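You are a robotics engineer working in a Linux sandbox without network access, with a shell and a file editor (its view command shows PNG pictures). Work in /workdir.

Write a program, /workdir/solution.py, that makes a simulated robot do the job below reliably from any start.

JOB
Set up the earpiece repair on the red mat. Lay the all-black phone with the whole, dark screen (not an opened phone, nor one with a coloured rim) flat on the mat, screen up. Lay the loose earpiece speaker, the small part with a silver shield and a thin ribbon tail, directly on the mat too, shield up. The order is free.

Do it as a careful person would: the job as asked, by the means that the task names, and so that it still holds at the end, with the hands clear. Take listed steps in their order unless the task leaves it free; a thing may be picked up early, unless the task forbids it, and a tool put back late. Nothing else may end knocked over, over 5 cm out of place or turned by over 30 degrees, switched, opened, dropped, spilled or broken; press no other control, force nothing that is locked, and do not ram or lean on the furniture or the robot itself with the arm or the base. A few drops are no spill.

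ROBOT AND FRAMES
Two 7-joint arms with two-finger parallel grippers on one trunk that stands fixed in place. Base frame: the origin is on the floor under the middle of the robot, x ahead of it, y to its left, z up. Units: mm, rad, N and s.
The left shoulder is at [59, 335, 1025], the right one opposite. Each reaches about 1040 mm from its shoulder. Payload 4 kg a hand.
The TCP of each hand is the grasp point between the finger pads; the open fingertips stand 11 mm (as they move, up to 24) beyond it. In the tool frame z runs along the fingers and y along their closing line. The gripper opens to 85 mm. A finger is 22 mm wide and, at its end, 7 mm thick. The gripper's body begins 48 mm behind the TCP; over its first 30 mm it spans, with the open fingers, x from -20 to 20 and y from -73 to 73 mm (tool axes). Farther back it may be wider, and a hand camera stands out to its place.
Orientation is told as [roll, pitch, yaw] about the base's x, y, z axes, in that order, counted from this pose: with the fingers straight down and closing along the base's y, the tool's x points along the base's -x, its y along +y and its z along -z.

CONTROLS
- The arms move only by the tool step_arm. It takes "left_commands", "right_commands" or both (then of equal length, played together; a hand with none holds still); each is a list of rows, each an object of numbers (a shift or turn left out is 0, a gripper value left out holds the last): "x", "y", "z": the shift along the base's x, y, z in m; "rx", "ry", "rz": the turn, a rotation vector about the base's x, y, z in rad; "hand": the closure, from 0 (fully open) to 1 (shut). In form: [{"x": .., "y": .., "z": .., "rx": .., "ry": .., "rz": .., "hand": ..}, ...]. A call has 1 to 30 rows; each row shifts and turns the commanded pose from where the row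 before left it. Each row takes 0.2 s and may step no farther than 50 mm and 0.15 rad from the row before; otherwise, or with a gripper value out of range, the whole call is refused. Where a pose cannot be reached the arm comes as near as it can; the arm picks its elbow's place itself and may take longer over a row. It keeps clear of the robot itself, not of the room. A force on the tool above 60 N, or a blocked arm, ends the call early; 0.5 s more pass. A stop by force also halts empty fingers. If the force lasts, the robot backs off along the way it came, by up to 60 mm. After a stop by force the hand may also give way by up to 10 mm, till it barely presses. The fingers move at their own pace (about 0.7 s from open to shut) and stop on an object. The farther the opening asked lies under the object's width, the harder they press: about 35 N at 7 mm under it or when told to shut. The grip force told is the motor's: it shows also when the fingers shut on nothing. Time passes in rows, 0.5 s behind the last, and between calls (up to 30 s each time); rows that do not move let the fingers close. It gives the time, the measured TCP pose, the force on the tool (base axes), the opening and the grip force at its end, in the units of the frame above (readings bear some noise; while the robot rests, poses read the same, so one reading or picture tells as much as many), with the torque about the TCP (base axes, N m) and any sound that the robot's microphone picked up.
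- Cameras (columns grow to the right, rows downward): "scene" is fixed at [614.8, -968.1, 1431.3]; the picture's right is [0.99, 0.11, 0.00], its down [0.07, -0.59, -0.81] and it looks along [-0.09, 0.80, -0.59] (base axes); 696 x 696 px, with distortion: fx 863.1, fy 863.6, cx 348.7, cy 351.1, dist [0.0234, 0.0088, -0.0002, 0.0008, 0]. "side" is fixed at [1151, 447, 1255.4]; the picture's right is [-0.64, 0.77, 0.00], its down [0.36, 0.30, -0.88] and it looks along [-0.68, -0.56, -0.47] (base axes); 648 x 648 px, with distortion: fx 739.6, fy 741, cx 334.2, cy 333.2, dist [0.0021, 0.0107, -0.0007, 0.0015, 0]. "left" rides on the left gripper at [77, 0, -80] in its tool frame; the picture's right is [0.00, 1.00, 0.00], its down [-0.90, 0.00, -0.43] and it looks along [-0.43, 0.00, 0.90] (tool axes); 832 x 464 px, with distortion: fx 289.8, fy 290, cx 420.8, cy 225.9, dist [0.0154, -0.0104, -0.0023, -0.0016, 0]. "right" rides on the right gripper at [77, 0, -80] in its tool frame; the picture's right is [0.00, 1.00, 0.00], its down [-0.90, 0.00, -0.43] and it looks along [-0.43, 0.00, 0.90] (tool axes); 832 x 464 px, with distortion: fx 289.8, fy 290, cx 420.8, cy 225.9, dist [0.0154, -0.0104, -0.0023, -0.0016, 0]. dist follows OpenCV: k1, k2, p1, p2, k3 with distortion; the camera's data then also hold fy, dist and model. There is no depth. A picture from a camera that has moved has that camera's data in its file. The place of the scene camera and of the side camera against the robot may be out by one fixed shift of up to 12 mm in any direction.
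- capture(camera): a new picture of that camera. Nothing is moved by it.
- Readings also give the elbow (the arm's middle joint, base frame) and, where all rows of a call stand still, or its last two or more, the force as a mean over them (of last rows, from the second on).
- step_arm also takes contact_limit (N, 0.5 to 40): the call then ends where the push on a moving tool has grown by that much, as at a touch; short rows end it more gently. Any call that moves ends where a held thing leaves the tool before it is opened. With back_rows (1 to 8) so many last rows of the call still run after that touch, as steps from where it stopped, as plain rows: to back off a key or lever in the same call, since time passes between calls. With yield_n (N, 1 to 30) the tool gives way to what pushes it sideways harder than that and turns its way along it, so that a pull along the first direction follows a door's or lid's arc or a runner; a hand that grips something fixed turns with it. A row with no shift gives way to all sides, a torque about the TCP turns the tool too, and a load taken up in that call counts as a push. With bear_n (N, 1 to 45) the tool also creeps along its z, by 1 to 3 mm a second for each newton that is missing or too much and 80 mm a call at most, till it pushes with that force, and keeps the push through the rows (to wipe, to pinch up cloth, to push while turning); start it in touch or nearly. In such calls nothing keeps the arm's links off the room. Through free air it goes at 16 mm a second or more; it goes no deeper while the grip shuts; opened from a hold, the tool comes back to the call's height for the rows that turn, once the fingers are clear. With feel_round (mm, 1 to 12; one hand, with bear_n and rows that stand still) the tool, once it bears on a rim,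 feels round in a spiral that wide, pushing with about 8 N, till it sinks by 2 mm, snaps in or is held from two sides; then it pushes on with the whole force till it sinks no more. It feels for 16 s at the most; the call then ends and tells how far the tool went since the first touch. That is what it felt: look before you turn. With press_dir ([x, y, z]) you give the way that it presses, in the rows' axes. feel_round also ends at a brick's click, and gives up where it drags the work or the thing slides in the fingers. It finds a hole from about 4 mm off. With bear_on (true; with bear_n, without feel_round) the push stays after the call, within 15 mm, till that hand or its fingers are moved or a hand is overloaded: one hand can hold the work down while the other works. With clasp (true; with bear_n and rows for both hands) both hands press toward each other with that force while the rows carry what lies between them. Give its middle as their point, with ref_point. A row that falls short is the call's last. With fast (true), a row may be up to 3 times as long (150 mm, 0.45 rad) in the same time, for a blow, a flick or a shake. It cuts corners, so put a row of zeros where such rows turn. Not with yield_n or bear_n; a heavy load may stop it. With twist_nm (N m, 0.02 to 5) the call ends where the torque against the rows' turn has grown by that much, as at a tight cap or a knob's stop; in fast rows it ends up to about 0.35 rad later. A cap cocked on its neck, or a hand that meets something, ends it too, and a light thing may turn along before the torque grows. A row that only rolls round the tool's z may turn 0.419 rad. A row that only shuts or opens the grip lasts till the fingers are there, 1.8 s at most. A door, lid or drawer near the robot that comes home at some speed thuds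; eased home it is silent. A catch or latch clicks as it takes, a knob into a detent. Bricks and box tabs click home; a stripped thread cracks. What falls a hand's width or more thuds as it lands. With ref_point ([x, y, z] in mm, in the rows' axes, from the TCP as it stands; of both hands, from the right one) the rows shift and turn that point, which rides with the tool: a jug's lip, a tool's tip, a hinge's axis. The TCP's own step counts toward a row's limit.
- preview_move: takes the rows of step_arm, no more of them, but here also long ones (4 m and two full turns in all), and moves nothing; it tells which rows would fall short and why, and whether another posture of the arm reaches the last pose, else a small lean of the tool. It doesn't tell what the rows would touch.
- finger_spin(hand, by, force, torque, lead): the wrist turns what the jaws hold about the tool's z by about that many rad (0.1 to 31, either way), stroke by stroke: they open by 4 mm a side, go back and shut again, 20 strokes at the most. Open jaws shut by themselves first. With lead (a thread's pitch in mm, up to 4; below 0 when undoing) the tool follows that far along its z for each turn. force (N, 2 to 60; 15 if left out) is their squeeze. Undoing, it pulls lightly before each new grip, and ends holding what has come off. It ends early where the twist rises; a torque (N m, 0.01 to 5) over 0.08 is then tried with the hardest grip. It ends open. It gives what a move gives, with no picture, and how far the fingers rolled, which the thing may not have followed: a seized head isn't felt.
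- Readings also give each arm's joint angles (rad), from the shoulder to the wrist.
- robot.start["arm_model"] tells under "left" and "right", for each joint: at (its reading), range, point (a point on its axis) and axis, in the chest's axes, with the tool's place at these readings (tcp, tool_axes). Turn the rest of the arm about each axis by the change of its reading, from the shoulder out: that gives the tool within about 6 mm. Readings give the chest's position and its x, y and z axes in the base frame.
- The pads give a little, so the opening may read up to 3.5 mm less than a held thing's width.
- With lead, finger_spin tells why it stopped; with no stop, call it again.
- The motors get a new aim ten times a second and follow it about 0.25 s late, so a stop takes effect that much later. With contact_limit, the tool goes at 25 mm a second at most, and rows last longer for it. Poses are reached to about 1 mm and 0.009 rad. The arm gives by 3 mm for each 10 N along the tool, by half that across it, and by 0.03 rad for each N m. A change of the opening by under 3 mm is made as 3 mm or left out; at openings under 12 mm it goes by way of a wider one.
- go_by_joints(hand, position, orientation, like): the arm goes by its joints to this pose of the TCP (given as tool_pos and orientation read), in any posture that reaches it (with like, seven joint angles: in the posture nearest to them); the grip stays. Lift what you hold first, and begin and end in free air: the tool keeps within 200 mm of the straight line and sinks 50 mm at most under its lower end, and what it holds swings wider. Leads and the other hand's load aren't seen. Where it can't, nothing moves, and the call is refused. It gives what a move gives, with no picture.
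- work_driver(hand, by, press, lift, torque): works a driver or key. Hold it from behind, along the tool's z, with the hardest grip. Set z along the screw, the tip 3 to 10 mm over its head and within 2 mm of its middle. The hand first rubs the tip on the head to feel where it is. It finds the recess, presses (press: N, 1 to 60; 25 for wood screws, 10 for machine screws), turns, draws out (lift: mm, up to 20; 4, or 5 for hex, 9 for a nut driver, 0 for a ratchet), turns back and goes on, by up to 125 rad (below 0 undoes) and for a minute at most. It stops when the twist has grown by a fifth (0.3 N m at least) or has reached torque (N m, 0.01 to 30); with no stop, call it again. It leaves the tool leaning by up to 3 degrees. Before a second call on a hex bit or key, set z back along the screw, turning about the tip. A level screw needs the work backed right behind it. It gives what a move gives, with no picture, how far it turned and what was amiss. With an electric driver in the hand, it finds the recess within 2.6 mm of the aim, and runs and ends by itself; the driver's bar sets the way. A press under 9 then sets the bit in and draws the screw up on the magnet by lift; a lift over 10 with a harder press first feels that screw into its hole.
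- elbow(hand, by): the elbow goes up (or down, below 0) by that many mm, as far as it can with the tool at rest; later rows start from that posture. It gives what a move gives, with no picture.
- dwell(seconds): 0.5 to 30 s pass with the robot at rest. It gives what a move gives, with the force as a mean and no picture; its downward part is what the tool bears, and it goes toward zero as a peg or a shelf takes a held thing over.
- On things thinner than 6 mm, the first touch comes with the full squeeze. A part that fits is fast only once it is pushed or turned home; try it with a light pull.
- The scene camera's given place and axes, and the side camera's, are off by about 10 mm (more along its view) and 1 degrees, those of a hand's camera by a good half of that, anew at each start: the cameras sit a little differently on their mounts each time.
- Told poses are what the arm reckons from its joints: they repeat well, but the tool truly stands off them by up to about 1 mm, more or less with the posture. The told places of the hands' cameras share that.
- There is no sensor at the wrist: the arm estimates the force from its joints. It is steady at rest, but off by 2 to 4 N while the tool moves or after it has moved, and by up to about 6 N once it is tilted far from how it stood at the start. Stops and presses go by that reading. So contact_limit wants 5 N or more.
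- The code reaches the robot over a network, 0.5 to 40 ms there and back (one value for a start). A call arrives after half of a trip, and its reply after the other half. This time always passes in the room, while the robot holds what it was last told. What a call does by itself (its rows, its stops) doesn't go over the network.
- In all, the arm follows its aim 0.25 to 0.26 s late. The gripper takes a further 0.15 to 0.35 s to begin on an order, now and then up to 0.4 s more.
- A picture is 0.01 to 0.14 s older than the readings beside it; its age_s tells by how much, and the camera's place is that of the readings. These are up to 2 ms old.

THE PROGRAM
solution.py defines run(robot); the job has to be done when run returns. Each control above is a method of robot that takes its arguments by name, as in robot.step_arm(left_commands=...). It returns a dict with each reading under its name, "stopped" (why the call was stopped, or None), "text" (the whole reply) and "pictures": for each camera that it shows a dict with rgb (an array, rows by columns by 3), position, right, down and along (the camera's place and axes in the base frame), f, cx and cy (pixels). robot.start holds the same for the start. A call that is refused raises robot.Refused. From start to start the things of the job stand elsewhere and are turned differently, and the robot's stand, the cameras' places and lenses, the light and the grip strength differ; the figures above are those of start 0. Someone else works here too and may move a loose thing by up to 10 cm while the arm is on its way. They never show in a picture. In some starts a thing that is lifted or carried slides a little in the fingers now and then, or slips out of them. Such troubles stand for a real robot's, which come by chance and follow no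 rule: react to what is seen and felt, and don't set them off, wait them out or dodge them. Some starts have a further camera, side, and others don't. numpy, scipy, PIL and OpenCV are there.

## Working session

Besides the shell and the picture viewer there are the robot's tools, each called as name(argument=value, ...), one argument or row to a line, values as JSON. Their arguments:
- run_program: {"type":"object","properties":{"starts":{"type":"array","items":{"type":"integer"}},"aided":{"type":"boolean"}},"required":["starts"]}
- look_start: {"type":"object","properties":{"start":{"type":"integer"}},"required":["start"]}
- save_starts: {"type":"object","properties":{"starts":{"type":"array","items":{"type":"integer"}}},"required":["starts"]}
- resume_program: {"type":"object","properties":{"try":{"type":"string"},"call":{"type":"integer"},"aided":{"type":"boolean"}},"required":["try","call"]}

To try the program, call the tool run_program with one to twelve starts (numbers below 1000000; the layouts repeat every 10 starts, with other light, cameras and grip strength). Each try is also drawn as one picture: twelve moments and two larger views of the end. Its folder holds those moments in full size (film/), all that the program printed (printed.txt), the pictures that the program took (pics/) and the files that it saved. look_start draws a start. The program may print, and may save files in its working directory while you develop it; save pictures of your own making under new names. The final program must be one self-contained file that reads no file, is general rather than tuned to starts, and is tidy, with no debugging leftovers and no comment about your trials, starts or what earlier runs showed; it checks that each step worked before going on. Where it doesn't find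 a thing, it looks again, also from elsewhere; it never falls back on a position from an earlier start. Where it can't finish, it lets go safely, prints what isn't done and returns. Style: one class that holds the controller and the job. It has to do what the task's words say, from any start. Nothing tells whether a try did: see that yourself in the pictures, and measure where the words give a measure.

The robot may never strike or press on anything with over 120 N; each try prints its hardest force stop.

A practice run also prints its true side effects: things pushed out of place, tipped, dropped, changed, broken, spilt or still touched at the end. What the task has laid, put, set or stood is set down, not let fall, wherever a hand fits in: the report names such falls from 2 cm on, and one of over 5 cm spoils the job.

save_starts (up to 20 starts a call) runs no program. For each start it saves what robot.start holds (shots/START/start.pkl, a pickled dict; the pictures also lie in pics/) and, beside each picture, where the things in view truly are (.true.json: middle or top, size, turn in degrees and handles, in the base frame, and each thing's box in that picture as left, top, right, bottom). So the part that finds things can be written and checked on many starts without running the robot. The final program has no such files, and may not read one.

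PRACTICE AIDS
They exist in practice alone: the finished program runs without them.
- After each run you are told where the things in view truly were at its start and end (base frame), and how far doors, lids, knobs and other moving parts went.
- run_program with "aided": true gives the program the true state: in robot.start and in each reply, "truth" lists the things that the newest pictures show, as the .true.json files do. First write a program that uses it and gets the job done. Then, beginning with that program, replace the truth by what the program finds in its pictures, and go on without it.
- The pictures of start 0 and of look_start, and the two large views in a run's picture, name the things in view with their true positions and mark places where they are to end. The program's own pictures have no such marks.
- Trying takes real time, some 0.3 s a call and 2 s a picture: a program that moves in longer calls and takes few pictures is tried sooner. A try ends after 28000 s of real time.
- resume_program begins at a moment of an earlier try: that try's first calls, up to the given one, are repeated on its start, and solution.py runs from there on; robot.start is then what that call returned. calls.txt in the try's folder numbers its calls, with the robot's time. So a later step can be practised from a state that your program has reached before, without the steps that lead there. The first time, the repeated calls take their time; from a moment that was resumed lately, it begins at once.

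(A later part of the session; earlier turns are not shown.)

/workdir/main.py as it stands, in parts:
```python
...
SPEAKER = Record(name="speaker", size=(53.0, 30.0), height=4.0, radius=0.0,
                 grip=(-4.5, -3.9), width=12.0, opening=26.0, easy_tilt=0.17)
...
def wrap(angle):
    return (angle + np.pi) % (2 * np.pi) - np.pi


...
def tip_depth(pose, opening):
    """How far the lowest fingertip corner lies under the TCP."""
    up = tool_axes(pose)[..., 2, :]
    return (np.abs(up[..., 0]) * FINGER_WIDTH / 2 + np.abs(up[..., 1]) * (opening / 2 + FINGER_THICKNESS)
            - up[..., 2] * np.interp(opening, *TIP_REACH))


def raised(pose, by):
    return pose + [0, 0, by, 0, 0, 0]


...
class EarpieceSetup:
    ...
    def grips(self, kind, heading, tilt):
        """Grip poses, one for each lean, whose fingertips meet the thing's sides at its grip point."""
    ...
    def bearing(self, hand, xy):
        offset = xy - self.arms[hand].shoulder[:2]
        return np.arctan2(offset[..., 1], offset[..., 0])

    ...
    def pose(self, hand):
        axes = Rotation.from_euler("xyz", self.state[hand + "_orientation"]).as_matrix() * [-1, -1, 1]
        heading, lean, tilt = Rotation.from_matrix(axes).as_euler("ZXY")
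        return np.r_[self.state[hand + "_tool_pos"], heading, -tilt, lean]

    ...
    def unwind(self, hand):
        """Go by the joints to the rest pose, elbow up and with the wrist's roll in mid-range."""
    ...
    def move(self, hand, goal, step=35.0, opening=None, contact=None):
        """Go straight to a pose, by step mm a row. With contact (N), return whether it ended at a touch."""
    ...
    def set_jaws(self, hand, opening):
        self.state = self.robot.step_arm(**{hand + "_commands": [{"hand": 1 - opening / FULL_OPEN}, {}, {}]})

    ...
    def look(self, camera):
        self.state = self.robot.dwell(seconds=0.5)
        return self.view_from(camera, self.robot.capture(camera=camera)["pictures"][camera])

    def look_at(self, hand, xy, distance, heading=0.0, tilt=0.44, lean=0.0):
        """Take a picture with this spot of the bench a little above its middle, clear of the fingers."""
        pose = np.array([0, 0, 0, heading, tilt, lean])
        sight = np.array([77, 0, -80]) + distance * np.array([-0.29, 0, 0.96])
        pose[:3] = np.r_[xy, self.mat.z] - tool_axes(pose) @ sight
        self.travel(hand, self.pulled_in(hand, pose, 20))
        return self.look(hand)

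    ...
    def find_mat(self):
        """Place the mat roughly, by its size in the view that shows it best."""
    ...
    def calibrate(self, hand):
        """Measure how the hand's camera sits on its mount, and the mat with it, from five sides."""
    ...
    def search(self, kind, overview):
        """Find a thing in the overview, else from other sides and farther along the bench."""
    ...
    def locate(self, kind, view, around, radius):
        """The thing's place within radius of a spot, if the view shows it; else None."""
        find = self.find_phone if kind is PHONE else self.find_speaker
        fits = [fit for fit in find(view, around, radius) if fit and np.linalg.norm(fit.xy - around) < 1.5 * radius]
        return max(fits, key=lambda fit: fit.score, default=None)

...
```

```bash
cd /workdir && cat tail.py offline.py t2.py t3.py crops.py mont.py; ls runs
```

```text
# ---- development only
import pickle, time, functools
np.set_printoptions(precision=2, suppress=True, linewidth=200)
def _fmt(r):
    if r is None: return 'None'
    return ' '.join(f'{k}={np.round(np.degrees(wrap(v)) if k=="yaw" else v,2)}' for k,v in vars(r).items())
class Dev(EarpieceSetup):
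    log=[]
    def __init__(s,robot):
        super().__init__(robot); s.log=[]; s.truth={}
    def view_from(s,camera,picture):
        v=super().view_from(camera,picture); v.n=len(s.log)
        s.log.append(dict(camera=camera,picture=picture,state={k:x for k,x in s.state.items() if k not in('pictures','text')},calls=[]))
        return v
    def locate(s,kind,view,around,radius):
        t=time.process_time(); r=super().locate(kind,view,around,radius)
        s.log[view.n]['calls'].append(dict(kind=kind.name,around=np.array(around),radius=radius,mat=Record(**vars(s.mat)),mounts=dict(s.mounts),result=None if r is None else Record(**vars(r))))
        print(f'  [{s.state["clock"]}] locate {kind.name} v{view.n} r={radius}: {_fmt(r)} cpu {time.process_time()-t:.1f}'); return r
    def find_mat(s):
        super().find_mat(); print('  rough mat',_fmt(s.mat))
    def calibrate(s,h):
        super().calibrate(h); print('  cal',h,s.mounts[h][:3],np.degrees(s.mounts[h][3:]),_fmt(s.mat))
    def pr(s,tag,h):
        p=s.pose(h); print(f'  [{s.state["clock"]}] {tag} {h}',p[:3],np.degrees(p[3:]),'tipz %.1f'%(p[2]-tip_depth(p,s.state[h+'_width'])),'w',s.state[h+'_width'],'g',s.state[h+'_grasp_force'],'F',s.state[h+'_wrist_force'],'q4 %.2f q7 %.2f'%(s.state[h+'_joint angles'][3],s.state[h+'_joint angles'][6]),(s.state['stopped'] or '')[:90],s.state.get('sound',''))
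    def touch_down(s,h,p):
        r=super().touch_down(h,p); s.pr('touch',h); return r
    def set_jaws(s,h,o):
        super().set_jaws(h,o); s.pr('jaws',h)
    def check_hold(s,h):
        s.pr('hold',h); super().check_hold(h)
    def line_up(s,kind):
        h,p=super().line_up(kind); print('  plan',h,p.grip[:3],np.degrees(p.grip[3:]),None if p.place is None else (p.place[:3],np.degrees(p.place[3:]))); return h,p
def run(robot):
    d=Dev(robot)
    try: d.run()
    finally:
        for e in d.log: e['picture']=dict(e['picture'],rgb=cv2.imencode('.png',e['picture']['rgb'])[1])
        pickle.dump(d.log,open('log.pkl','wb'))
import pickle, numpy as np, cv2, importlib.util, sys
from types import SimpleNamespace as Record
import main as M
np.set_printoptions(precision=2, suppress=True, linewidth=200)
def fmt(r):
    if r is None: return 'None'
    return ' '.join(f'{k}={np.round(np.degrees(M.wrap(v)) if k=="yaw" else v,2)}' for k,v in vars(r).items())
def job(start=0):
    return M.EarpieceSetup(Record(start=pickle.load(open(f'shots/{start}/start.pkl','rb'))))
def load(run):
    log=pickle.load(open(f'runs/{run}/log.pkl','rb'))
    for e in log: e['picture']['rgb']=cv2.imdecode(e['picture']['rgb'],1)
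    return log
def replay(j,e,c):
    j.state=e['state']; j.mat=c['mat']; j.mounts=c['mounts']
    v=j.view_from(e['camera'],e['picture'])
    return v,j.locate(M.PHONE if c['kind']=='phone' else M.SPEAKER,v,c['around'],c['radius'])
from offline import *
from mont import mont
j=job(); j.note=lambda v,t:print('      ',fmt(t))
ims=[]
for a in sys.argv[1:]:
    run,n=a.split(':'); e=load(run)[int(n)]
    for c in e['calls']:
        v,r=replay(j,e,c); print(a,c['kind'],fmt(r))
    ims.append(e['picture']['rgb'])
mont(ims,'/tmp/a.png',2,832)
from offline import *
import glob,os
j=job()
notes=[]; j.note=lambda v,t:notes.append(t)
kinds=sys.argv[1].split(',')
for run in sys.argv[2:]:
    run=os.path.basename(run); log=load(run)
    for n,e in enumerate(log):
        for c in e['calls']:
            if c['kind'] not in kinds: continue
            notes.clear(); v,r=replay(j,e,c)
            others=[t for t in notes if r is None or np.linalg.norm(t.xy-r.xy)>4]
            o=max(others,key=lambda t:t.score,default=None)
            print(run,n,c['radius'],fmt(r).replace('z=',''),'| next',fmt(o) if r is None else (o and round(o.score,2)))
from offline import *
from mont import mont
ims=[]
for a in sys.argv[1:]:
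    run,n=a.split(':'); e=load(run)[int(n)]
    ims.append(e['picture']['rgb'][100:420,256:576])
mont(ims,'/tmp/a.png',3,520)
import sys
from PIL import Image, ImageDraw
def mont(files,out,cols=2,w=832):
    ims=[Image.open(f).convert('RGB') if isinstance(f,str) else Image.fromarray(f) for f in files]
    h=int(w*ims[0].size[1]/ims[0].size[0])
    W=Image.new('RGB',(cols*w,h*((len(ims)+cols-1)//cols)))
    for i,im in enumerate(ims):
        im=im.resize((w,h),Image.LANCZOS)
        if isinstance(files[i],str): ImageDraw.Draw(im).text((3,3),'/'.join(files[i].split('/')[-3::2]),fill=(0,255,0))
        W.paste(im,((i%cols)*w,(i//cols)*h))
    W.save(out)
if __name__=='__main__':
    mont(sys.argv[4:],sys.argv[1],int(sys.argv[2]),int(sys.argv[3]))
002_start3
003_start0
003_start3
004_start0
004_start1
004_start2
004_start4
004_start5
004_start8
```

```bash
cd /workdir && for r in 004_start0 004_start1 004_start2 004_start4 004_start5; do echo == $r; grep -v "locate phone" runs/$r/printed.txt | grep -A200 -m1 "plan left" | cut -c1-210 | grep -v locate | head -30; done
```

```text
== 004_start0
  plan left [763.44 246.69 773.91] [13.37  4.    0.  ] (array([735.96, 112.83, 775.91]), array([-2.27,  4.  ,  0.  ]))
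  [136.2] touch left [763.5 246.8 774.7] [13.62  4.01  0.11] tipz 750.1 w 25.9 g 0.1 F [1.1, 1.0, 1.5] q4 0.71 q7 -0.34 stopped in row 20 (left hand): the force on the tool changed by as much as was asked; the 
  [140.4] jaws left [764.1 246.2 777.7] [13.1   4.07  0.  ] tipz 753.0 w 0.0 g 24.7 F [1.0, 1.9, 3.5] q4 0.71 q7 -0.33  
  [140.4] hold left [764.1 246.2 777.7] [13.1   4.07  0.  ] tipz 753.0 w 0.0 g 24.7 F [1.0, 1.9, 3.5] q4 0.71 q7 -0.33  
Trying again: the jaws, 0 mm apart, do not hold the speaker
Cannot go on: stopped in row 3 (left hand): the held thing left the tool; the commanded pose is now the measured one
Not done: the speaker was not seen lying on the mat, face up.
== 004_start1
  plan left [687.68 225.7  774.13] [-40.08   0.     0.  ] (array([661.04, 108.3 , 776.13]), array([-1.85,  0.  ,  0.  ]))
  [124.4] touch left [687.3 226.  773.5] [-40.14  -0.29   0.  ] tipz 749.6 w 26.0 g 0.0 F [0.5, -1.1, 1.4] q4 1.04 q7 0.49 stopped in row 20 (left hand): the force on the tool changed by as much as was asked; t
  [128.4] jaws left [688.2 225.3 775.1] [-40.08   0.17   0.11] tipz 750.8 w 12.0 g 14.8 F [-0.8, -0.6, 2.4] q4 1.05 q7 0.49  
  [128.4] hold left [688.2 225.3 775.1] [-40.08   0.17   0.11] tipz 750.8 w 12.0 g 14.8 F [-0.8, -0.6, 2.4] q4 1.05 q7 0.49  
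Trying again: stopped in row 4 (left hand): the held thing left the tool; the commanded pose is now the measured one
  [133.5] touch left [687.9 225.8 777.4] [-40.08   0.17   0.  ] tipz 753.3 w 3.9 g 0.1 F [-0.1, -1.3, 1.5] q4 1.05 q7 0.49 stopped in row 15 (left hand): the force on the tool changed by as much as was asked; t
  [135.2] jaws left [687.8 225.8 777.4] [-40.08   0.17   0.11] tipz 753.5 w 26.0 g 0.0 F [0.0, -1.1, 0.8] q4 1.05 q7 0.49  
  plan left [682.23 225.83 774.13] [-62.01   0.     0.  ] (array([660.13, 108.51, 776.13]), array([-2.19,  0.  ,  0.  ]))
  [160.3] touch left [682.2 226.1 773.4] [-61.91  -0.23   0.11] tipz 749.5 w 26.3 g 0.3 F [1.0, -1.5, 2.5] q4 1.07 q7 0.81 stopped in row 22 (left hand): the force on the tool changed by as much as was asked; t
  [168.7] jaws left [683.4 225.6 777.4] [-61.91  -0.11   0.4 ] tipz 753.2 w 4.8 g 0.0 F [-0.3, -0.6, 1.0] q4 1.07 q7 0.81 stopped in row 3 (left hand): the held thing left the tool; the commanded pose is now th
  [168.7] hold left [683.4 225.6 777.4] [-61.91  -0.11   0.4 ] tipz 753.2 w 4.8 g 0.0 F [-0.3, -0.6, 1.0] q4 1.07 q7 0.81 stopped in row 3 (left hand): the held thing left the tool; the commanded pose is now th
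Trying again: the jaws, 5 mm apart, do not hold the speaker
  plan left [684.23 225.92 774.13] [-62.74   0.     0.  ] (array([659.96, 108.62, 776.13]), array([-2.2,  0. ,  0. ]))
  [192.7] touch left [683.3 225.8 773.5] [-62.77  -0.23   0.11] tipz 749.6 w 26.3 g 0.2 F [-0.6, -0.8, 2.0] q4 1.06 q7 0.82 stopped in row 22 (left hand): the force on the tool changed by as much as was asked; 
  [196.5] jaws left [684.4 226.2 775. ] [-62.77  -0.34   0.23] tipz 750.7 w 12.0 g 14.4 F [0.2, -1.2, 1.8] q4 1.06 q7 0.82  
  [196.5] hold left [684.4 226.2 775. ] [-62.77  -0.34   0.23] tipz 750.7 w 12.0 g 14.4 F [0.2, -1.2, 1.8] q4 1.06 q7 0.82  
  [197.9] hold left [684.3 226.1 792.1] [-62.77  -0.23   0.11] tipz 767.8 w 12.0 g 14.3 F [0.1, 0.0, -1.6] q4 1.05 q7 0.82  
  [200.6] hold left [660.3 108.7 792.9] [-2.1   0.11  0.  ] tipz 768.7 w 12.0 g 14.1 F [-0.7, -0.4, -0.8] q4 1.02 q7 -0.28  
  [204.3] touch left [660.6 108.5 778. ] [-2.1   0.11 -0.11] tipz 753.8 w 12.0 g 14.9 F [-1.3, -0.5, 1.6] q4 1.03 q7 -0.28 stopped in row 16 (left hand): the force on the tool changed by as much as was asked; t
  [205.8] jaws left [660.5 108.5 778. ] [-2.1   0.11 -0.11] tipz 754.1 w 26.3 g 0.0 F [-1.3, -0.3, 0.7] q4 1.03 q7 -0.28  
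Done: the phone and the speaker lie on the mat.
== 004_start2
  plan left [718.99 208.89 775.66] [64.2  8.   0. ] (array([766.67,  93.98, 777.66]), array([-2.03,  8.  ,  0.  ]))
  [125.8] touch left [719.4 208.6 775.1] [64.3   7.79 -0.11] tipz 750.0 w 25.9 g 0.3 F [0.5, -3.6, -0.1] q4 0.91 q7 -1.28 stopped in row 22 (left hand): the force on the tool changed by as much as was asked; th
  [129.4] jaws left [719. 209. 776.] [64.35  8.19  0.23] tipz 750.4 w 12.7 g 29.9 F [-0.2, -1.8, -0.2] q4 0.91 q7 -1.29  
  [129.4] hold left [719. 209. 776.] [64.35  8.19  0.23] tipz 750.4 w 12.7 g 29.9 F [-0.2, -1.8, -0.2] q4 0.91 q7 -1.29  
  [130.9] hold left [718.7 208.7 794.2] [64.35  8.19  0.23] tipz 768.6 w 12.7 g 29.2 F [1.4, -2.4, -2.0] q4 0.90 q7 -1.28  
  [133.8] hold left [767.   93.5 793.4] [-2.38  7.79  0.  ] tipz 768.0 w 12.7 g 29.2 F [-2.0, -1.7, -1.0] q4 0.54 q7 -0.30  
  [137.8] touch left [767.1  93.8 777.5] [-2.33  7.79  0.  ] tipz 752.1 w 12.7 g 29.9 F [-0.3, -3.0, 0.6] q4 0.56 q7 -0.30 stopped in row 18 (left hand): the force on the tool changed by as much as was asked; t
  [139.4] jaws left [767.   93.9 777.4] [-2.34  7.79 -0.11] tipz 752.3 w 26.4 g 0.1 F [-0.4, -3.1, -1.1] q4 0.56 q7 -0.30  
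Done: the phone and the speaker lie on the mat.
== 004_start4
  plan left [779.37 190.04 776.26] [-76.51   8.     2.5 ] (array([754.82,  91.58, 778.26]), array([-2.2,  8. ,  2.5]))
  [128.1] touch left [779.5 190.4 775.7] [-76.57   7.91   2.55] tipz 749.7 w 26.0 g 0.7 F [-0.1, 0.6, 1.3] q4 0.56 q7 1.13 stopped in row 22 (left hand): the force on the tool changed by as much as was asked; t
  [132.0] jaws left [779.5 190.6 777.1] [-76.42   7.92   2.78] tipz 751.1 w 9.5 g 22.5 F [-1.7, 0.4, 2.9] q4 0.57 q7 1.13  
  [132.0] hold left [779.5 190.6 777.1] [-76.42   7.92   2.78] tipz 751.1 w 9.5 g 22.5 F [-1.7, 0.4, 2.9] q4 0.57 q7 1.13  
Trying again: stopped in row 2 (left hand): the held thing left the tool; the commanded pose is now the measured one
  [135.3] touch left [779.5 190.4 777.3] [-76.45   7.8    3.07] tipz 751.5 w 3.9 g 0.0 F [-0.2, -2.3, 0.4] q4 0.58 q7 1.13 stopped in row 10 (left hand): the force on the tool changed by as much as was asked; t
  [136.6] jaws left [778.8 190.  777.3] [-76.37   8.14   2.67] tipz 751.3 w 26.0 g 0.1 F [-2.3, 0.2, -0.8] q4 0.58 q7 1.13  
  plan left [789.54 191.64 776.65] [-80.5   8.    4.5] (array([752.74,  90.41, 778.65]), array([-2.35,  8.  ,  4.5 ]))
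  [163.3] touch left [790.2 191.9 783.1] [-80.25   8.05   4.48] tipz 756.5 w 26.0 g 0.1 F [-2.6, -0.2, 0.2] q4 0.53 q7 1.18 stopped in row 16 (left hand): the force on the tool changed by as much as was asked; 
  [166.8] jaws left [789.3 191.3 784.2] [-80.76   8.05   4.48] tipz 758.2 w 4.5 g 0.0 F [-0.6, 1.1, -0.3] q4 0.53 q7 1.19  
  [166.8] hold left [789.3 191.3 784.2] [-80.76   8.05   4.48] tipz 758.2 w 4.5 g 0.0 F [-0.6, 1.1, -0.3] q4 0.53 q7 1.19  
Trying again: the jaws, 4 mm apart, do not hold the speaker
  plan left [789.49 191.63 776.65] [-80.43   8.     4.5 ] (array([752.59,  90.23, 778.65]), array([-2.37,  8.  ,  4.5 ]))
  [194.7] touch left [790.3 191.4 781.5] [-80.21   8.22   4.65] tipz 754.8 w 26.0 g 0.0 F [-2.6, -0.9, -2.1] q4 0.54 q7 1.16 stopped in row 19 (left hand): the force on the tool changed by as much as was asked;
  [198.2] jaws left [788.5 191.8 781.8] [-80.79   7.82   4.37] tipz 755.9 w 3.9 g 0.0 F [-1.3, -2.0, 0.3] q4 0.53 q7 1.17  
  [198.2] hold left [788.5 191.8 781.8] [-80.79   7.82   4.37] tipz 755.9 w 3.9 g 0.0 F [-1.3, -2.0, 0.3] q4 0.53 q7 1.17  
Trying again: the jaws, 4 mm apart, do not hold the speaker
  plan left [789.76 191.66 776.65] [-80.53   8.     4.5 ] (array([752.54,  90.16, 778.65]), array([-2.36,  8.  ,  4.5 ]))
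  [226.3] touch left [789.7 191.3 777. ] [-80.23   7.93   4.65] tipz 750.4 w 26.0 g 0.3 F [-1.3, -1.1, 1.3] q4 0.54 q7 1.14 stopped in row 20 (left hand): the force on the tool changed by as much as was asked; 
  [230.0] jaws left [790.4 192.5 778.4] [-80.64   8.1    4.48] tipz 752.4 w 3.9 g 0.2 F [-0.3, 0.9, 1.0] q4 0.53 q7 1.15  
  [230.0] hold left [790.4 192.5 778.4] [-80.64   8.1    4.48] tipz 752.4 w 3.9 g 0.2 F [-0.3, 0.9, 1.0] q4 0.53 q7 1.15  
Trying again: the jaws, 4 mm apart, do not hold the speaker
  plan left [788.1  191.84 776.65] [-84.75   8.     4.5 ] (array([752.68,  90.13, 778.65]), array([-2.38,  8.  ,  4.5 ]))
  [253.2] touch left [788.9 191.6 784.6] [-84.96   8.45   4.53] tipz 757.9 w 25.5 g 0.0 F [0.6, -2.3, 0.8] q4 0.52 q7 1.23 stopped in row 14 (left hand): the force on the tool changed by as much as was asked; t
  [256.7] jaws left [788.1 191.9 785.5] [-84.49   7.65   4.66] tipz 759.6 w 3.1 g 0.8 F [-0.1, -1.0, 2.1] q4 0.52 q7 1.22  
  [256.7] hold left [788.1 191.9 785.5] [-84.49   7.65   4.66] tipz 759.6 w 3.1 g 0.8 F [-0.1, -1.0, 2.1] q4 0.52 q7 1.22  
Trying again: the jaws, 3 mm apart, do not hold the speaker
  plan left [779.34 191.49 776.16] [-96.57   4.     5.  ] (array([743.26,  69.81, 778.16]), array([-92.39,   4.  ,   5.  ]))
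  [280.9] touch left [780.7 191.5 783. ] [-96.59   3.8    4.97] tipz 756.9 w 25.5 g 0.2 F [-0.8, -0.4, -0.4] q4 0.53 q7 1.39 stopped in row 17 (left hand): the force on the tool changed by as much as was asked;
  [285.2] jaws left [778.5 191.  785.2] [-96.57   3.8    5.26] tipz 759.8 w 3.6 g 0.2 F [-0.3, -1.3, 2.9] q4 0.56 q7 1.38  
== 004_start5
  plan left [656.27 173.97 775.11] [8.36 4.   0.  ] (array([741.57,  99.05, 777.11]), array([-2.2,  4. ,  0. ]))
  [222.7] touch left [656.  173.2 774.4] [8.11 3.9  0.  ] tipz 749.9 w 26.4 g 0.2 F [0.7, 1.4, 0.1] q4 1.25 q7 -0.35 stopped in row 22 (left hand): the force on the tool changed by as much as was asked; the  
  [230.5] jaws left [657.5 173.8 778.1] [ 8.57  4.01 -0.06] tipz 753.3 w 2.0 g 1.3 F [0.0, 1.1, 3.6] q4 1.25 q7 -0.36  
  [230.5] hold left [657.5 173.8 778.1] [ 8.57  4.01 -0.06] tipz 753.3 w 2.0 g 1.3 F [0.0, 1.1, 3.6] q4 1.25 q7 -0.36  
Trying again: the jaws, 2 mm apart, do not hold the speaker
  plan left [656.77 172.23 775.11] [7.4 4.  0. ] (array([741.3 ,  97.47, 777.11]), array([-2.14,  4.  ,  0.  ]))
  [250.2] touch left [657.  171.7 774.5] [7.33 3.9  0.29] tipz 749.9 w 25.6 g 0.1 F [1.0, -0.4, 1.7] q4 1.24 q7 -0.35 stopped in row 22 (left hand): the force on the tool changed by as much as was asked; the  
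  [253.8] jaws left [657.  172.3 778.1] [ 7.39  4.01 -0.51] tipz 753.3 w 2.4 g 0.9 F [-0.5, 1.1, 3.0] q4 1.25 q7 -0.34  
  [253.8] hold left [657.  172.3 778.1] [ 7.39  4.01 -0.51] tipz 753.3 w 2.4 g 0.9 F [-0.5, 1.1, 3.0] q4 1.25 q7 -0.34  
Trying again: the jaws, 2 mm apart, do not hold the speaker
Cannot go on: stopped in row 3 (left hand): the held thing left the tool; the commanded pose is now the measured one
Not done: the speaker was not seen lying on the mat, face up.
```

```bash
cd /workdir && cat runs/004_start0/calls.txt | cut -c1-160 | tail -45; ls runs/004_start0 runs/004_start0/film
```

```text
43 75.2 s step_arm
44 75.9 s step_arm
45 81.1 s step_arm
46 82.0 s step_arm
47 83.0 s dwell
48 83.0 s capture
49 85.4 s step_arm
50 86.7 s step_arm
51 91.0 s step_arm
52 94.7 s step_arm
53 96.2 s step_arm
54 97.5 s step_arm
55 98.7 s step_arm
56 102.0 s step_arm
57 103.0 s dwell
58 103.0 s capture
59 108.5 s step_arm
60 110.8 s step_arm
61 111.8 s dwell
62 111.8 s capture
63 113.8 s step_arm
64 114.9 s dwell
65 114.9 s capture
66 117.0 s step_arm
67 117.8 s step_arm
68 119.8 s step_arm
69 120.8 s dwell
70 120.8 s capture
71 125.0 s step_arm
72 126.0 s dwell
73 126.0 s capture
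74 127.9 s step_arm
75 128.9 s dwell
76 128.9 s capture
77 130.9 s step_arm
78 131.6 s step_arm
79 136.2 s step_arm
80 136.9 s step_arm
81 137.9 s dwell
82 137.9 s capture
83 140.4 s step_arm
84 141.3 s step_arm
85 142.6 s step_arm
86 143.5 s step_arm
87 146.1 s step_arm
runs/004_start0:
calls.txt
film
film.png
log.pkl
pics
printed.txt
solution.py

runs/004_start0/film:
00_0s.png
01_15s.png
02_22s.png
03_39s.png
04_56s.png
05_71s.png
06_81s.png
07_95s.png
08_109s.png
09_125s.png
10_132s.png
11_146s.png
```

```bash
cd /workdir && cat > exp1.py <<'EOF'


# ---- experiment
import itertools
np.set_printoptions(precision=2, suppress=True, linewidth=200)
class Exp(EarpieceSetup):
    def mv(s,h,goal,**k):
        for _ in range(3):
            try:
                r=s.move(h,goal,**k)
                if r and 'left the tool' in s.state['stopped']: continue
                return r
            except Setback as e:
                s.ev.append(str(e)[30:60])
    def st(s,h):
        p=s.pose(h); w=s.state[h+'_width']
        return 'z%.1f w%.1f g%.0f Fz%.1f'%(p[2]-tip_depth(p,w)-s.z0,w,s.state[h+'_grasp_force'],s.state[h+'_wrist_force'][2])
    def run(s):
        h='left'; out=open('exp.txt','w')
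        s.find_mat(); s.unwind(h); s.unwind('right'); s.calibrate(h)
        ov=s.look_at(h,s.mat.xy,310); s.search(SPEAKER,ov)
        for along,tilt,clear,seq in itertools.product((-14,-4.5),(0,8),(0.3,-0.7,-2.0),((4,),(16,4),(9,))):
            s.ev=[]
            SPEAKER.grip=(along,-3.8)
            def grip():
                th=s.seen['speaker']; b=s.bearing(h,th.xy)
                hd=min(wrap(th.yaw+np.array([0,np.pi])),key=lambda a:abs(a-b))
                return s.grips(SPEAKER,hd,np.radians(tilt))[60]
            for _ in range(2):
                g=grip(); s.mv(h,raised(g,30),opening=26)
                th=s.locate(SPEAKER,s.look(h),s.seen['speaker'].xy,110)
                if th is None: print('lost',file=out); break
                d=np.linalg.norm(th.xy-s.seen['speaker'].xy); s.seen['speaker']=th
                if d<8: break
            g=grip(); s.mv(h,raised(g,8),step=8)
            s.mv(h,raised(g,-6),step=1.3,contact=6)
            t=s.pose(h); s.z0=t[2]-tip_depth(t,26)
            stroke=tip_depth(t,12)-tip_depth(t,26)
            s.mv(h,raised(np.r_[g[:2],t[2],g[3:]],stroke+clear),step=3)
            line=f'along {along} tilt {tilt} clear {clear} seq {seq} z0 {s.z0:.1f} | set {s.st(h)}'
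            for o in seq: s.set_jaws(h,o)
            line+=f' | shut {s.st(h)}'
            p=s.pose(h); s.mv(h,raised(p,14),step=5)
            s.mv(h,raised(p,14)+[0,-25,0,0,0,0],step=12); s.mv(h,raised(p,14),step=12)
            line+=f' | up {s.st(h)}'
            if s.state[h+'_width']>8.5 and s.state[h+'_grasp_force']>3:
                s.mv(h,raised(p,5),step=5); s.mv(h,raised(p,-5),step=1.3,contact=6); line+=f' | down {s.st(h)} OK'
            else: line+=' FAIL'
            s.set_jaws(h,26); s.mv(h,raised(s.pose(h),10),step=5)
            print(line,s.ev or '',file=out,flush=True)
def run(robot): Exp(robot).run()
EOF
cat main.py exp1.py > solution.py
```

```text
(no output)
```

run_program(
  starts=[2,1],
)

```text
start 2: the program ran to its end; ended at 653 s after 512 calls; force stops 0; side effects: none; picture: runs/005_start2/film.png
truly, at the start (base frame, mm): black phone middle [790.0, -210.0, 753.0], turned 0.0 degrees; red silicone mat middle [799.0, 14.0, 751.0], turned -92.0 degrees; shielded earpiece speaker middle [721.0, 202.0, 752.0], turned -115.0 degrees; black phone display middle [790.0, -210.0, 757.0], turned 0.0 degrees; small glue cap middle [775.0, -371.0, 751.0], turned -90.0 degrees; black phone side button middle [826.0, -182.0, 753.0], slid to -0.0 (shut 0.0, open 1.0)
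truly, at the end (base frame, mm): black phone middle [790.0, -210.0, 753.0], turned 0.0 degrees; red silicone mat middle [799.0, 14.0, 751.0], turned -92.0 degrees; shielded earpiece speaker middle [714.0, 194.0, 752.0], turned -135.0 degrees; left foam tray middle [948.0, 201.0, 755.0], turned -89.0 degrees; cotton swab middle [955.0, 38.0, 757.0], turned -101.0 degrees; black work pad middle [882.0, 502.0, 758.0], turned -91.0 degrees; blue tool box middle [1022.0, 41.0, 772.0], turned -89.0 degrees; small bracket middle [942.0, -57.0, 757.0], turned -80.0 degrees; small bracket middle [935.0, -71.0, 757.0], turned -105.0 degrees; small glue cap middle [775.0, -371.0, 751.0], turned -90.0 degrees; small bracket middle [944.0, -73.0, 757.0], turned -35.0 degrees; grey display backplate middle [937.0, -100.0, 756.0], turned -97.0 degrees; small bracket middle [946.0, -96.0, 757.0], turned -95.0 degrees; screw tray middle [938.0, -103.0, 755.0], turned -98.0 degrees; small bracket middle [922.0, -115.0, 757.0], turned -145.0 degrees; small bracket middle [954.0, -104.0, 757.0], turned -105.0 degrees
truly, parts that move: black phone side button slides from 0 (shut) to 1 (open) mm: -0 at the start, -0 to -0 on the way, -0 at the end; grey pliers arm turns from 0 (shut) to 6 (open) degrees: -0 at the start, -0 to -0 on the way, -0 at the end; black tweezers leg turns from 0 (shut) to 4 (open) degrees: -0 at the start, -0 to -0 on the way, -0 at the end

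start 1: the program ran to its end; ended at 737 s after 516 calls; force stops 0; side effects: none; picture: runs/005_start1/film.png
truly, at the start (base frame, mm): black phone middle [690.0, -210.0, 753.0], turned 0.0 degrees; red silicone mat middle [699.0, 15.0, 751.0], turned -92.0 degrees; shielded earpiece speaker middle [682.0, 226.0, 752.0], turned 140.0 degrees; small glue cap middle [675.0, -371.0, 751.0], turned -90.0 degrees; black phone display middle [690.0, -210.0, 757.0], turned 0.0 degrees; black phone side button middle [726.0, -182.0, 753.0], slid to -0.0 (shut 0.0, open 1.0); squeezed glue tube middle [748.0, -406.0, 757.0], turned -90.0 degrees; left foam tray middle [848.0, 201.0, 755.0], turned -89.0 degrees; denim rag middle [665.0, 538.0, 762.0], its own corners [[576.0, 636.0, 740.0], [605.0, 422.0, 752.0], [751.0, 440.0, 767.0], [720.0, 655.0, 767.0]], 100% lying open; right white box middle [842.0, -368.0, 778.0], turned -93.0 degrees; opened phone middle [873.0, 347.0, 770.0], turned -105.0 degrees; removed phone display middle [874.0, -331.0, 807.0], turned -128.0 degrees; camera module middle [888.0, 202.0, 758.0], turned -80.0 degrees; black work pad middle [782.0, 502.0, 758.0], turned -90.0 degrees; purple film scrap middle [890.0, 176.0, 755.0], turned -86.0 degrees; pink film strip middle [873.0, 125.0, 753.0], turned -88.0 degrees
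truly, at the end (base frame, mm): black phone middle [690.0, -210.0, 753.0], turned 0.0 degrees; red silicone mat middle [699.0, 15.0, 751.0], turned -92.0 degrees; shielded earpiece speaker middle [703.0, 226.0, 752.0], turned 117.0 degrees; left foam tray middle [848.0, 201.0, 755.0], turned -89.0 degrees; camera module middle [888.0, 202.0, 758.0], turned -80.0 degrees; purple film scrap middle [890.0, 176.0, 755.0], turned -86.0 degrees; pink film strip middle [873.0, 125.0, 753.0], turned -88.0 degrees; opened phone middle [873.0, 347.0, 770.0], turned -105.0 degrees; black flex cable middle [915.0, 197.0, 756.0], turned -90.0 degrees; pink film strip middle [888.0, 118.0, 754.0], turned -88.0 degrees; pink film strip middle [903.0, 118.0, 754.0], turned -88.0 degrees; cotton swab middle [855.0, 38.0, 757.0], turned -101.0 degrees; cotton swab middle [885.0, 63.0, 760.0], turned 19.0 degrees; coin cell middle [890.0, 55.0, 757.0], turned -90.0 degrees; steel spatula middle [924.0, 70.0, 755.0], turned -179.0 degrees; steel spatula middle [921.0, 61.0, 755.0], turned -179.0 degrees
truly, parts that move: black phone side button slides from 0 (shut) to 1 (open) mm: -0 at the start, -0 to -0 on the way, -0 at the end; red capped screwdriver swivel turns from 0 (shut) to 360 (open) degrees: 0 at the start, 0 to 0 on the way, 0 at the end; grey screwdriver swivel turns from 0 (shut) to 360 (open) degrees: 0.2 at the start, 0.2 to 0.2 on the way, 0.2 at the end; grey pliers arm turns from 0 (shut) to 6 (open) degrees: -0 at the start, -0 to -0 on the way, -0 at the end
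```

```bash
cd /workdir && cat runs/005_start2/exp.txt | cut -c1-230; echo; cat runs/005_start1/exp.txt | cut -c1-230
```

```text
along -14 tilt 0 clear 0.3 seq (4,) z0 749.9 | set z-0.2 w25.9 g0 Fz-0.2 | shut z3.8 w0.0 g12 Fz4.5 | up z16.9 w4.1 g0 Fz-0.4 FAIL ['the held thing left the tool; ']
along -14 tilt 0 clear 0.3 seq (16, 4) z0 749.8 | set z-0.0 w25.9 g0 Fz0.0 | shut z3.5 w0.0 g28 Fz4.5 | up z17.8 w4.1 g0 Fz0.2 FAIL ['the held thing left the tool; ']
along -14 tilt 0 clear 0.3 seq (9,) z0 749.7 | set z0.3 w25.9 g0 Fz-0.9 | shut z3.0 w10.1 g0 Fz1.9 | up z17.1 w10.1 g0 Fz-0.5 FAIL 
along -14 tilt 0 clear -0.7 seq (4,) z0 750.0 | set z0.1 w25.9 g1 Fz0.8 | shut z3.4 w0.0 g28 Fz4.7 | up z17.2 w4.1 g0 Fz-0.9 FAIL ['the held thing left the tool; ']
along -14 tilt 0 clear -0.7 seq (16, 4) z0 749.6 | set z0.3 w25.9 g0 Fz-0.6 | shut z3.4 w0.0 g28 Fz4.0 | up z18.2 w4.1 g0 Fz0.2 FAIL ['the held thing left the tool; ']
along -14 tilt 0 clear -0.7 seq (9,) z0 750.0 | set z-0.0 w25.9 g0 Fz1.0 | shut z3.4 w5.5 g1 Fz3.2 | up z17.0 w9.1 g0 Fz-0.6 FAIL 
along -14 tilt 0 clear -2.0 seq (4,) z0 749.8 | set z-0.0 w26.4 g2 Fz3.9 | shut z3.4 w0.0 g28 Fz7.3 | up z18.0 w4.1 g0 Fz-1.4 FAIL ['the held thing left the tool; ']
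along -14 tilt 0 clear -2.0 seq (16, 4) z0 750.0 | set z-0.0 w25.9 g0 Fz2.0 | shut z3.1 w0.0 g28 Fz7.3 | up z17.2 w4.1 g0 Fz-0.6 FAIL ['the held thing left the tool; ']
along -14 tilt 0 clear -2.0 seq (9,) z0 749.8 | set z0.1 w25.9 g0 Fz1.1 | shut z3.0 w8.4 g1 Fz5.7 | up z17.1 w7.9 g0 Fz-1.0 FAIL 
along -14 tilt 8 clear 0.3 seq (4,) z0 749.9 | set z0.8 w25.9 g0 Fz-0.4 | shut z0.7 w12.0 g33 Fz1.0 | up z14.2 w12.0 g33 Fz-1.0 | down z0.9 w12.0 g32 Fz0.5 OK 
along -14 tilt 8 clear 0.3 seq (16, 4) z0 749.9 | set z0.0 w26.4 g0 Fz-0.5 | shut z0.1 w12.0 g32 Fz0.6 | up z13.9 w12.0 g33 Fz-0.5 | down z0.0 w12.0 g33 Fz1.7 OK 
along -14 tilt 8 clear 0.3 seq (9,) z0 750.0 | set z0.0 w25.9 g0 Fz0.1 | shut z0.0 w12.0 g17 Fz-0.2 | up z13.5 w12.0 g18 Fz-1.3 | down z0.1 w12.0 g17 Fz1.8 OK 
along -14 tilt 8 clear -0.7 seq (4,) z0 749.8 | set z-0.0 w25.9 g0 Fz0.2 | shut z0.1 w12.0 g33 Fz1.2 | up z13.6 w12.0 g33 Fz-2.5 | down z0.3 w12.0 g34 Fz1.1 OK 
along -14 tilt 8 clear -0.7 seq (16, 4) z0 750.0 | set z0.0 w25.9 g0 Fz0.3 | shut z-0.2 w12.0 g33 Fz1.7 | up z14.8 w12.0 g33 Fz-0.4 | down z0.2 w12.0 g33 Fz5.3 OK 
along -14 tilt 8 clear -0.7 seq (9,) z0 749.8 | set z-0.0 w25.9 g0 Fz0.3 | shut z0.1 w12.0 g17 Fz2.8 | up z13.9 w12.0 g17 Fz-1.3 | down z0.1 w12.0 g17 Fz0.8 OK 
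along -14 tilt 8 clear -2.0 seq (4,) z0 749.8 | set z0.0 w26.4 g0 Fz3.4 | shut z0.3 w12.0 g33 Fz3.8 | up z13.8 w12.0 g33 Fz-0.4 | down z0.4 w12.0 g33 Fz-0.6 OK 
along -14 tilt 8 clear -2.0 seq (16, 4) z0 749.9 | set z-0.0 w25.9 g0 Fz2.8 | shut z0.1 w12.0 g33 Fz2.3 | up z14.7 w12.0 g33 Fz-1.3 | down z0.3 w12.0 g33 Fz0.8 OK 
along -14 tilt 8 clear -2.0 seq (9,) z0 749.9 | set z-0.0 w25.9 g0 Fz1.8 | shut z-0.0 w12.0 g17 Fz3.1 | up z13.9 w12.0 g17 Fz-0.6 | down z-0.0 w12.0 g17 Fz-1.1 OK 
along -4.5 tilt 0 clear 0.3 seq (4,) z0 749.6 | set z0.4 w25.9 g0 Fz-0.6 | shut z1.5 w12.0 g25 Fz-0.2 | up z17.1 w4.1 g0 Fz-3.0 FAIL ['the held thing left the tool; ']
lost
along -4.5 tilt 0 clear 0.3 seq (16, 4) z0 749.8 | set z-0.0 w25.9 g0 Fz-0.1 | shut z3.6 w0.0 g28 Fz3.1 | up z17.2 w4.1 g0 Fz-2.4 FAIL ['the held thing left the tool; ']
along -4.5 tilt 0 clear 0.3 seq (9,) z0 749.9 | set z0.1 w25.9 g0 Fz0.7 | shut z2.7 w10.1 g0 Fz1.7 | up z16.6 w10.1 g0 Fz-1.5 FAIL 
lost
along -4.5 tilt 0 clear -0.7 seq (4,) z0 749.7 | set z0.0 w25.9 g0 Fz-0.5 | shut z3.9 w4.1 g0 Fz0.2 | up z18.5 w4.1 g0 Fz-0.9 FAIL 
lost
along -4.5 tilt 0 clear -0.7 seq (16, 4) z0 749.8 | set z0.2 w25.9 g0 Fz2.5 | shut z1.0 w12.0 g26 Fz3.1 | up z14.3 w4.1 g0 Fz-0.8 FAIL ['the held thing left the tool; ']
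lost
along -4.5 tilt 0 clear -0.7 seq (9,) z0 749.7 | set z0.1 w25.9 g0 Fz0.1 | shut z1.3 w12.0 g17 Fz1.6 | up z15.8 w9.6 g0 Fz-1.4 FAIL ['the held thing left the tool; ']
lost
along -4.5 tilt 0 clear -2.0 seq (4,) z0 752.7 | set z-0.2 w26.4 g0 Fz3.8 | shut z0.5 w0.0 g28 Fz3.6 | up z14.1 w4.1 g0 Fz-1.4 FAIL ['the held thing left the tool; ']
lost
along -4.5 tilt 0 clear -2.0 seq (16, 4) z0 749.6 | set z0.4 w25.9 g1 Fz4.0 | shut z3.8 w0.0 g28 Fz5.5 | up z17.2 w4.1 g0 Fz-1.4 FAIL ['the held thing left the tool; ']
lost
along -4.5 tilt 0 clear -2.0 seq (9,) z0 749.6 | set z0.0 w25.9 g0 Fz1.8 | shut z2.7 w9.6 g1 Fz7.7 | up z16.7 w9.1 g0 Fz-1.2 FAIL 
lost
along -4.5 tilt 8 clear 0.3 seq (4,) z0 749.8 | set z0.0 w26.4 g0 Fz-0.8 | shut z0.1 w12.0 g33 Fz-1.1 | up z15.1 w12.0 g33 Fz-1.4 | down z0.2 w12.0 g33 Fz0.4 OK 
lost
along -4.5 tilt 8 clear 0.3 seq (16, 4) z0 750.0 | set z-0.1 w25.9 g0 Fz0.5 | shut z0.0 w12.0 g33 Fz-0.2 | up z13.6 w12.0 g34 Fz-0.8 | down z-0.2 w12.0 g33 Fz5.5 OK 
lost
along -4.5 tilt 8 clear 0.3 seq (9,) z0 749.8 | set z-0.0 w25.9 g0 Fz-1.3 | shut z0.1 w12.0 g17 Fz-2.1 | up z14.6 w12.0 g17 Fz-1.0 | down z0.5 w12.0 g18 Fz6.7 OK 
lost
along -4.5 tilt 8 clear -0.7 seq (4,) z0 749.8 | set z0.1 w25.9 g0 Fz0.9 | shut z0.2 w12.0 g33 Fz2.0 | up z14.8 w12.0 g33 Fz-0.5 | down z0.4 w12.0 g33 Fz0.1 OK 
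lost
along -4.5 tilt 8 clear -0.7 seq (16, 4) z0 750.0 | set z-0.2 w25.9 g0 Fz-0.7 | shut z0.1 w12.0 g33 Fz2.5 | up z14.7 w12.0 g34 Fz-1.2 | down z-0.0 w12.0 g33 Fz-0.2 OK 
lost
along -4.5 tilt 8 clear -0.7 seq (9,) z0 750.0 | set z0.1 w25.9 g0 Fz3.1 | shut z0.2 w12.0 g17 Fz1.9 | up z14.5 w12.0 g17 Fz0.0 | down z0.2 w12.0 g17 Fz4.5 OK 
lost
along -4.5 tilt 8 clear -2.0 seq (4,) z0 749.9 | set z0.0 w25.9 g0 Fz3.6 | shut z0.3 w12.0 g33 Fz1.2 | up z14.5 w12.0 g34 Fz-1.4 | down z0.3 w12.0 g33 Fz1.9 OK 
lost
along -4.5 tilt 8 clear -2.0 seq (16, 4) z0 750.0 | set z-0.1 w25.9 g1 Fz3.1 | shut z-0.1 w12.0 g33 Fz2.5 | up z15.0 w12.0 g33 Fz-2.6 | down z0.0 w12.0 g33 Fz4.5 OK 
lost
along -4.5 tilt 8 clear -2.0 seq (9,) z0 750.0 | set z-0.1 w25.7 g0 Fz1.0 | shut z-0.0 w12.0 g18 Fz3.1 | up z13.8 w12.0 g18 Fz-2.7 | down z-0.1 w12.0 g18 Fz0.9 OK 

along -14 tilt 0 clear 0.3 seq (4,) z0 749.6 | set z-0.0 w25.5 g0 Fz1.2 | shut z3.6 w2.5 g1 Fz3.0 | up z17.9 w3.1 g0 Fz-0.4 FAIL 
along -14 tilt 0 clear 0.3 seq (16, 4) z0 749.5 | set z0.1 w26.3 g0 Fz0.9 | shut z3.6 w0.0 g10 Fz4.7 | up z17.0 w3.9 g0 Fz0.8 FAIL ['the held thing left the tool; ']
along -14 tilt 0 clear 0.3 seq (9,) z0 749.5 | set z0.1 w26.0 g0 Fz0.9 | shut z2.7 w10.1 g0 Fz3.6 | up z16.8 w10.1 g0 Fz-0.5 FAIL 
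along -14 tilt 0 clear -0.7 seq (4,) z0 749.8 | set z-0.4 w26.0 g0 Fz0.7 | shut z3.1 w3.6 g1 Fz4.7 | up z17.8 w3.9 g0 Fz-1.2 FAIL 
along -14 tilt 0 clear -0.7 seq (16, 4) z0 749.5 | set z-0.0 w26.0 g0 Fz3.0 | shut z3.5 w5.6 g2 Fz4.4 | up z17.0 w4.8 g0 Fz0.3 FAIL 
along -14 tilt 0 clear -0.7 seq (9,) z0 749.6 | set z0.0 w26.0 g0 Fz1.1 | shut z2.3 w10.1 g1 Fz3.2 | up z16.5 w9.5 g0 Fz0.2 FAIL 
along -14 tilt 0 clear -2.0 seq (4,) z0 749.6 | set z0.1 w25.5 g0 Fz4.4 | shut z4.1 w8.4 g10 Fz6.8 | up z18.4 w3.6 g0 Fz0.0 FAIL ['the held thing left the tool; ']
along -14 tilt 0 clear -2.0 seq (16, 4) z0 749.5 | set z0.1 w26.9 g0 Fz3.8 | shut z3.1 w7.6 g1 Fz6.7 | up z16.5 w3.9 g0 Fz0.2 FAIL 
along -14 tilt 0 clear -2.0 seq (9,) z0 749.6 | set z-0.0 w25.5 g0 Fz3.4 | shut z2.3 w10.4 g2 Fz5.4 | up z16.0 w9.5 g0 Fz-0.5 FAIL 
along -14 tilt 8 clear 0.3 seq (4,) z0 749.5 | set z0.0 w26.3 g0 Fz5.7 | shut z0.1 w12.0 g16 Fz5.3 | up z13.6 w12.0 g16 Fz-1.0 | down z0.0 w12.0 g16 Fz0.8 OK 
along -14 tilt 8 clear 0.3 seq (16, 4) z0 749.5 | set z-0.0 w26.0 g0 Fz0.3 | shut z0.1 w12.0 g14 Fz0.5 | up z14.2 w12.0 g13 Fz-0.6 | down z-0.0 w12.0 g14 Fz2.1 OK 
along -14 tilt 8 clear 0.3 seq (9,) z0 749.5 | set z0.1 w26.3 g0 Fz0.3 | shut z0.3 w12.0 g6 Fz-1.0 | up z14.3 w12.0 g6 Fz-0.1 | down z0.2 w12.0 g6 Fz1.6 OK 
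along -14 tilt 8 clear -0.7 seq (4,) z0 749.4 | set z0.0 w25.5 g0 Fz0.3 | shut z-0.0 w12.0 g17 Fz2.5 | up z14.3 w12.0 g17 Fz-0.8 | down z0.1 w12.0 g17 Fz0.9 OK 
along -14 tilt 8 clear -0.7 seq (16, 4) z0 749.5 | set z0.0 w26.3 g0 Fz1.5 | shut z0.0 w12.0 g13 Fz2.7 | up z14.0 w12.0 g13 Fz0.5 | down z0.2 w12.0 g14 Fz2.4 OK 
along -14 tilt 8 clear -0.7 seq (9,) z0 749.5 | set z-0.2 w26.0 g0 Fz3.2 | shut z0.2 w12.0 g7 Fz3.5 | up z13.7 w12.0 g7 Fz-1.1 | down z0.1 w12.0 g7 Fz0.9 OK 
along -14 tilt 8 clear -2.0 seq (4,) z0 749.4 | set z0.0 w26.9 g1 Fz3.3 | shut z0.2 w12.0 g15 Fz4.1 | up z14.5 w12.0 g15 Fz0.0 | down z0.1 w12.0 g16 Fz1.4 OK 
along -14 tilt 8 clear -2.0 seq (16, 4) z0 749.5 | set z-0.1 w26.3 g0 Fz3.3 | shut z0.1 w12.0 g16 Fz3.6 | up z13.9 w12.0 g16 Fz0.0 | down z0.2 w12.0 g16 Fz1.6 OK 
along -14 tilt 8 clear -2.0 seq (9,) z0 749.5 | set z0.0 w26.0 g0 Fz4.2 | shut z0.1 w12.0 g4 Fz4.3 | up z14.4 w12.0 g4 Fz-0.9 | down z0.1 w12.0 g4 Fz1.5 OK 
along -4.5 tilt 0 clear 0.3 seq (4,) z0 749.7 | set z0.3 w25.5 g0 Fz-0.7 | shut z1.3 w12.0 g16 Fz2.5 | up z15.2 w12.0 g16 Fz-0.8 | down z3.7 w3.1 g0 Fz1.6 OK 
along -4.5 tilt 0 clear 0.3 seq (16, 4) z0 749.7 | set z-0.0 w26.3 g0 Fz0.1 | shut z1.2 w12.0 g14 Fz2.0 | up z16.0 w4.8 g0 Fz0.1 FAIL ['the held thing left the tool; ']
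along -4.5 tilt 0 clear 0.3 seq (9,) z0 749.8 | set z-0.2 w25.5 g0 Fz1.7 | shut z2.6 w9.5 g0 Fz1.9 | up z16.2 w9.5 g0 Fz0.5 FAIL 
along -4.5 tilt 0 clear -0.7 seq (4,) z0 749.6 | set z-0.0 w25.5 g0 Fz2.2 | shut z4.3 w8.4 g10 Fz6.9 | up z18.2 w3.6 g0 Fz-0.5 FAIL ['the held thing left the tool; ']
along -4.5 tilt 0 clear -0.7 seq (16, 4) z0 749.5 | set z0.2 w26.3 g0 Fz0.9 | shut z4.8 w7.6 g12 Fz7.7 | up z18.7 w4.5 g0 Fz0.1 FAIL ['the held thing left the tool; ']
along -4.5 tilt 0 clear -0.7 seq (9,) z0 749.6 | set z-0.2 w26.3 g0 Fz2.0 | shut z1.3 w12.0 g6 Fz3.4 | up z15.0 w9.2 g0 Fz-0.2 FAIL ['the held thing left the tool; ']
along -4.5 tilt 0 clear -2.0 seq (4,) z0 749.4 | set z-0.0 w26.3 g0 Fz8.1 | shut z0.6 w12.0 g14 Fz8.8 | up z14.1 w12.0 g13 Fz-0.7 | down z2.1 w12.0 g14 Fz0.3 OK 
along -4.5 tilt 0 clear -2.0 seq (16, 4) z0 749.4 | set z0.1 w26.3 g0 Fz8.8 | shut z1.1 w12.0 g22 Fz8.6 | up z15.2 w3.9 g0 Fz-1.7 FAIL ['the held thing left the tool; ']
along -4.5 tilt 0 clear -2.0 seq (9,) z0 749.5 | set z0.0 w26.3 g0 Fz8.1 | shut z0.5 w12.0 g7 Fz7.3 | up z15.5 w8.7 g0 Fz-1.0 FAIL ['the held thing left the tool; ']
along -4.5 tilt 8 clear 0.3 seq (4,) z0 749.4 | set z0.1 w25.5 g0 Fz0.3 | shut z0.1 w12.9 g17 Fz-0.3 | up z13.7 w12.9 g17 Fz-0.8 | down z0.2 w12.9 g17 Fz0.7 OK 
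along -4.5 tilt 8 clear 0.3 seq (16, 4) z0 749.3 | set z-0.0 w26.0 g1 Fz5.7 | shut z0.1 w12.9 g18 Fz5.5 | up z14.7 w12.9 g18 Fz-0.8 | down z0.3 w12.9 g18 Fz2.1 OK 
along -4.5 tilt 8 clear 0.3 seq (9,) z0 749.9 | set z0.0 w26.0 g0 Fz0.9 | shut z0.3 w12.9 g5 Fz0.0 | up z14.5 w12.9 g5 Fz-1.1 | down z0.3 w12.9 g5 Fz4.6 OK 
along -4.5 tilt 8 clear -0.7 seq (4,) z0 749.5 | set z0.0 w26.3 g0 Fz0.3 | shut z0.1 w12.9 g15 Fz1.4 | up z15.2 w12.9 g15 Fz-1.7 | down z0.1 w12.9 g15 Fz0.5 OK 
along -4.5 tilt 8 clear -0.7 seq (16, 4) z0 749.4 | set z0.0 w26.0 g0 Fz-0.2 | shut z0.2 w12.9 g18 Fz2.3 | up z14.2 w12.9 g18 Fz-0.8 | down z0.1 w12.9 g18 Fz1.1 OK 
along -4.5 tilt 8 clear -0.7 seq (9,) z0 749.5 | set z0.0 w26.0 g0 Fz0.1 | shut z0.1 w12.9 g21 Fz1.4 | up z14.3 w12.9 g21 Fz0.2 | down z-0.0 w12.9 g20 Fz0.9 OK 
along -4.5 tilt 8 clear -2.0 seq (4,) z0 749.4 | set z0.1 w26.0 g1 Fz2.7 | shut z0.2 w12.9 g12 Fz3.1 | up z14.1 w12.9 g13 Fz-0.7 | down z0.1 w12.9 g12 Fz0.0 OK 
along -4.5 tilt 8 clear -2.0 seq (16, 4) z0 749.3 | set z0.0 w26.0 g0 Fz2.5 | shut z0.1 w13.2 g17 Fz2.1 | up z14.0 w13.2 g18 Fz-1.0 | down z0.2 w13.2 g18 Fz0.2 OK 
along -4.5 tilt 8 clear -2.0 seq (9,) z0 749.5 | set z0.0 w26.0 g0 Fz2.4 | shut z0.2 w13.2 g20 Fz3.5 | up z15.1 w13.2 g21 Fz-1.5 | down z0.0 w13.2 g21 Fz0.9 OK 
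```

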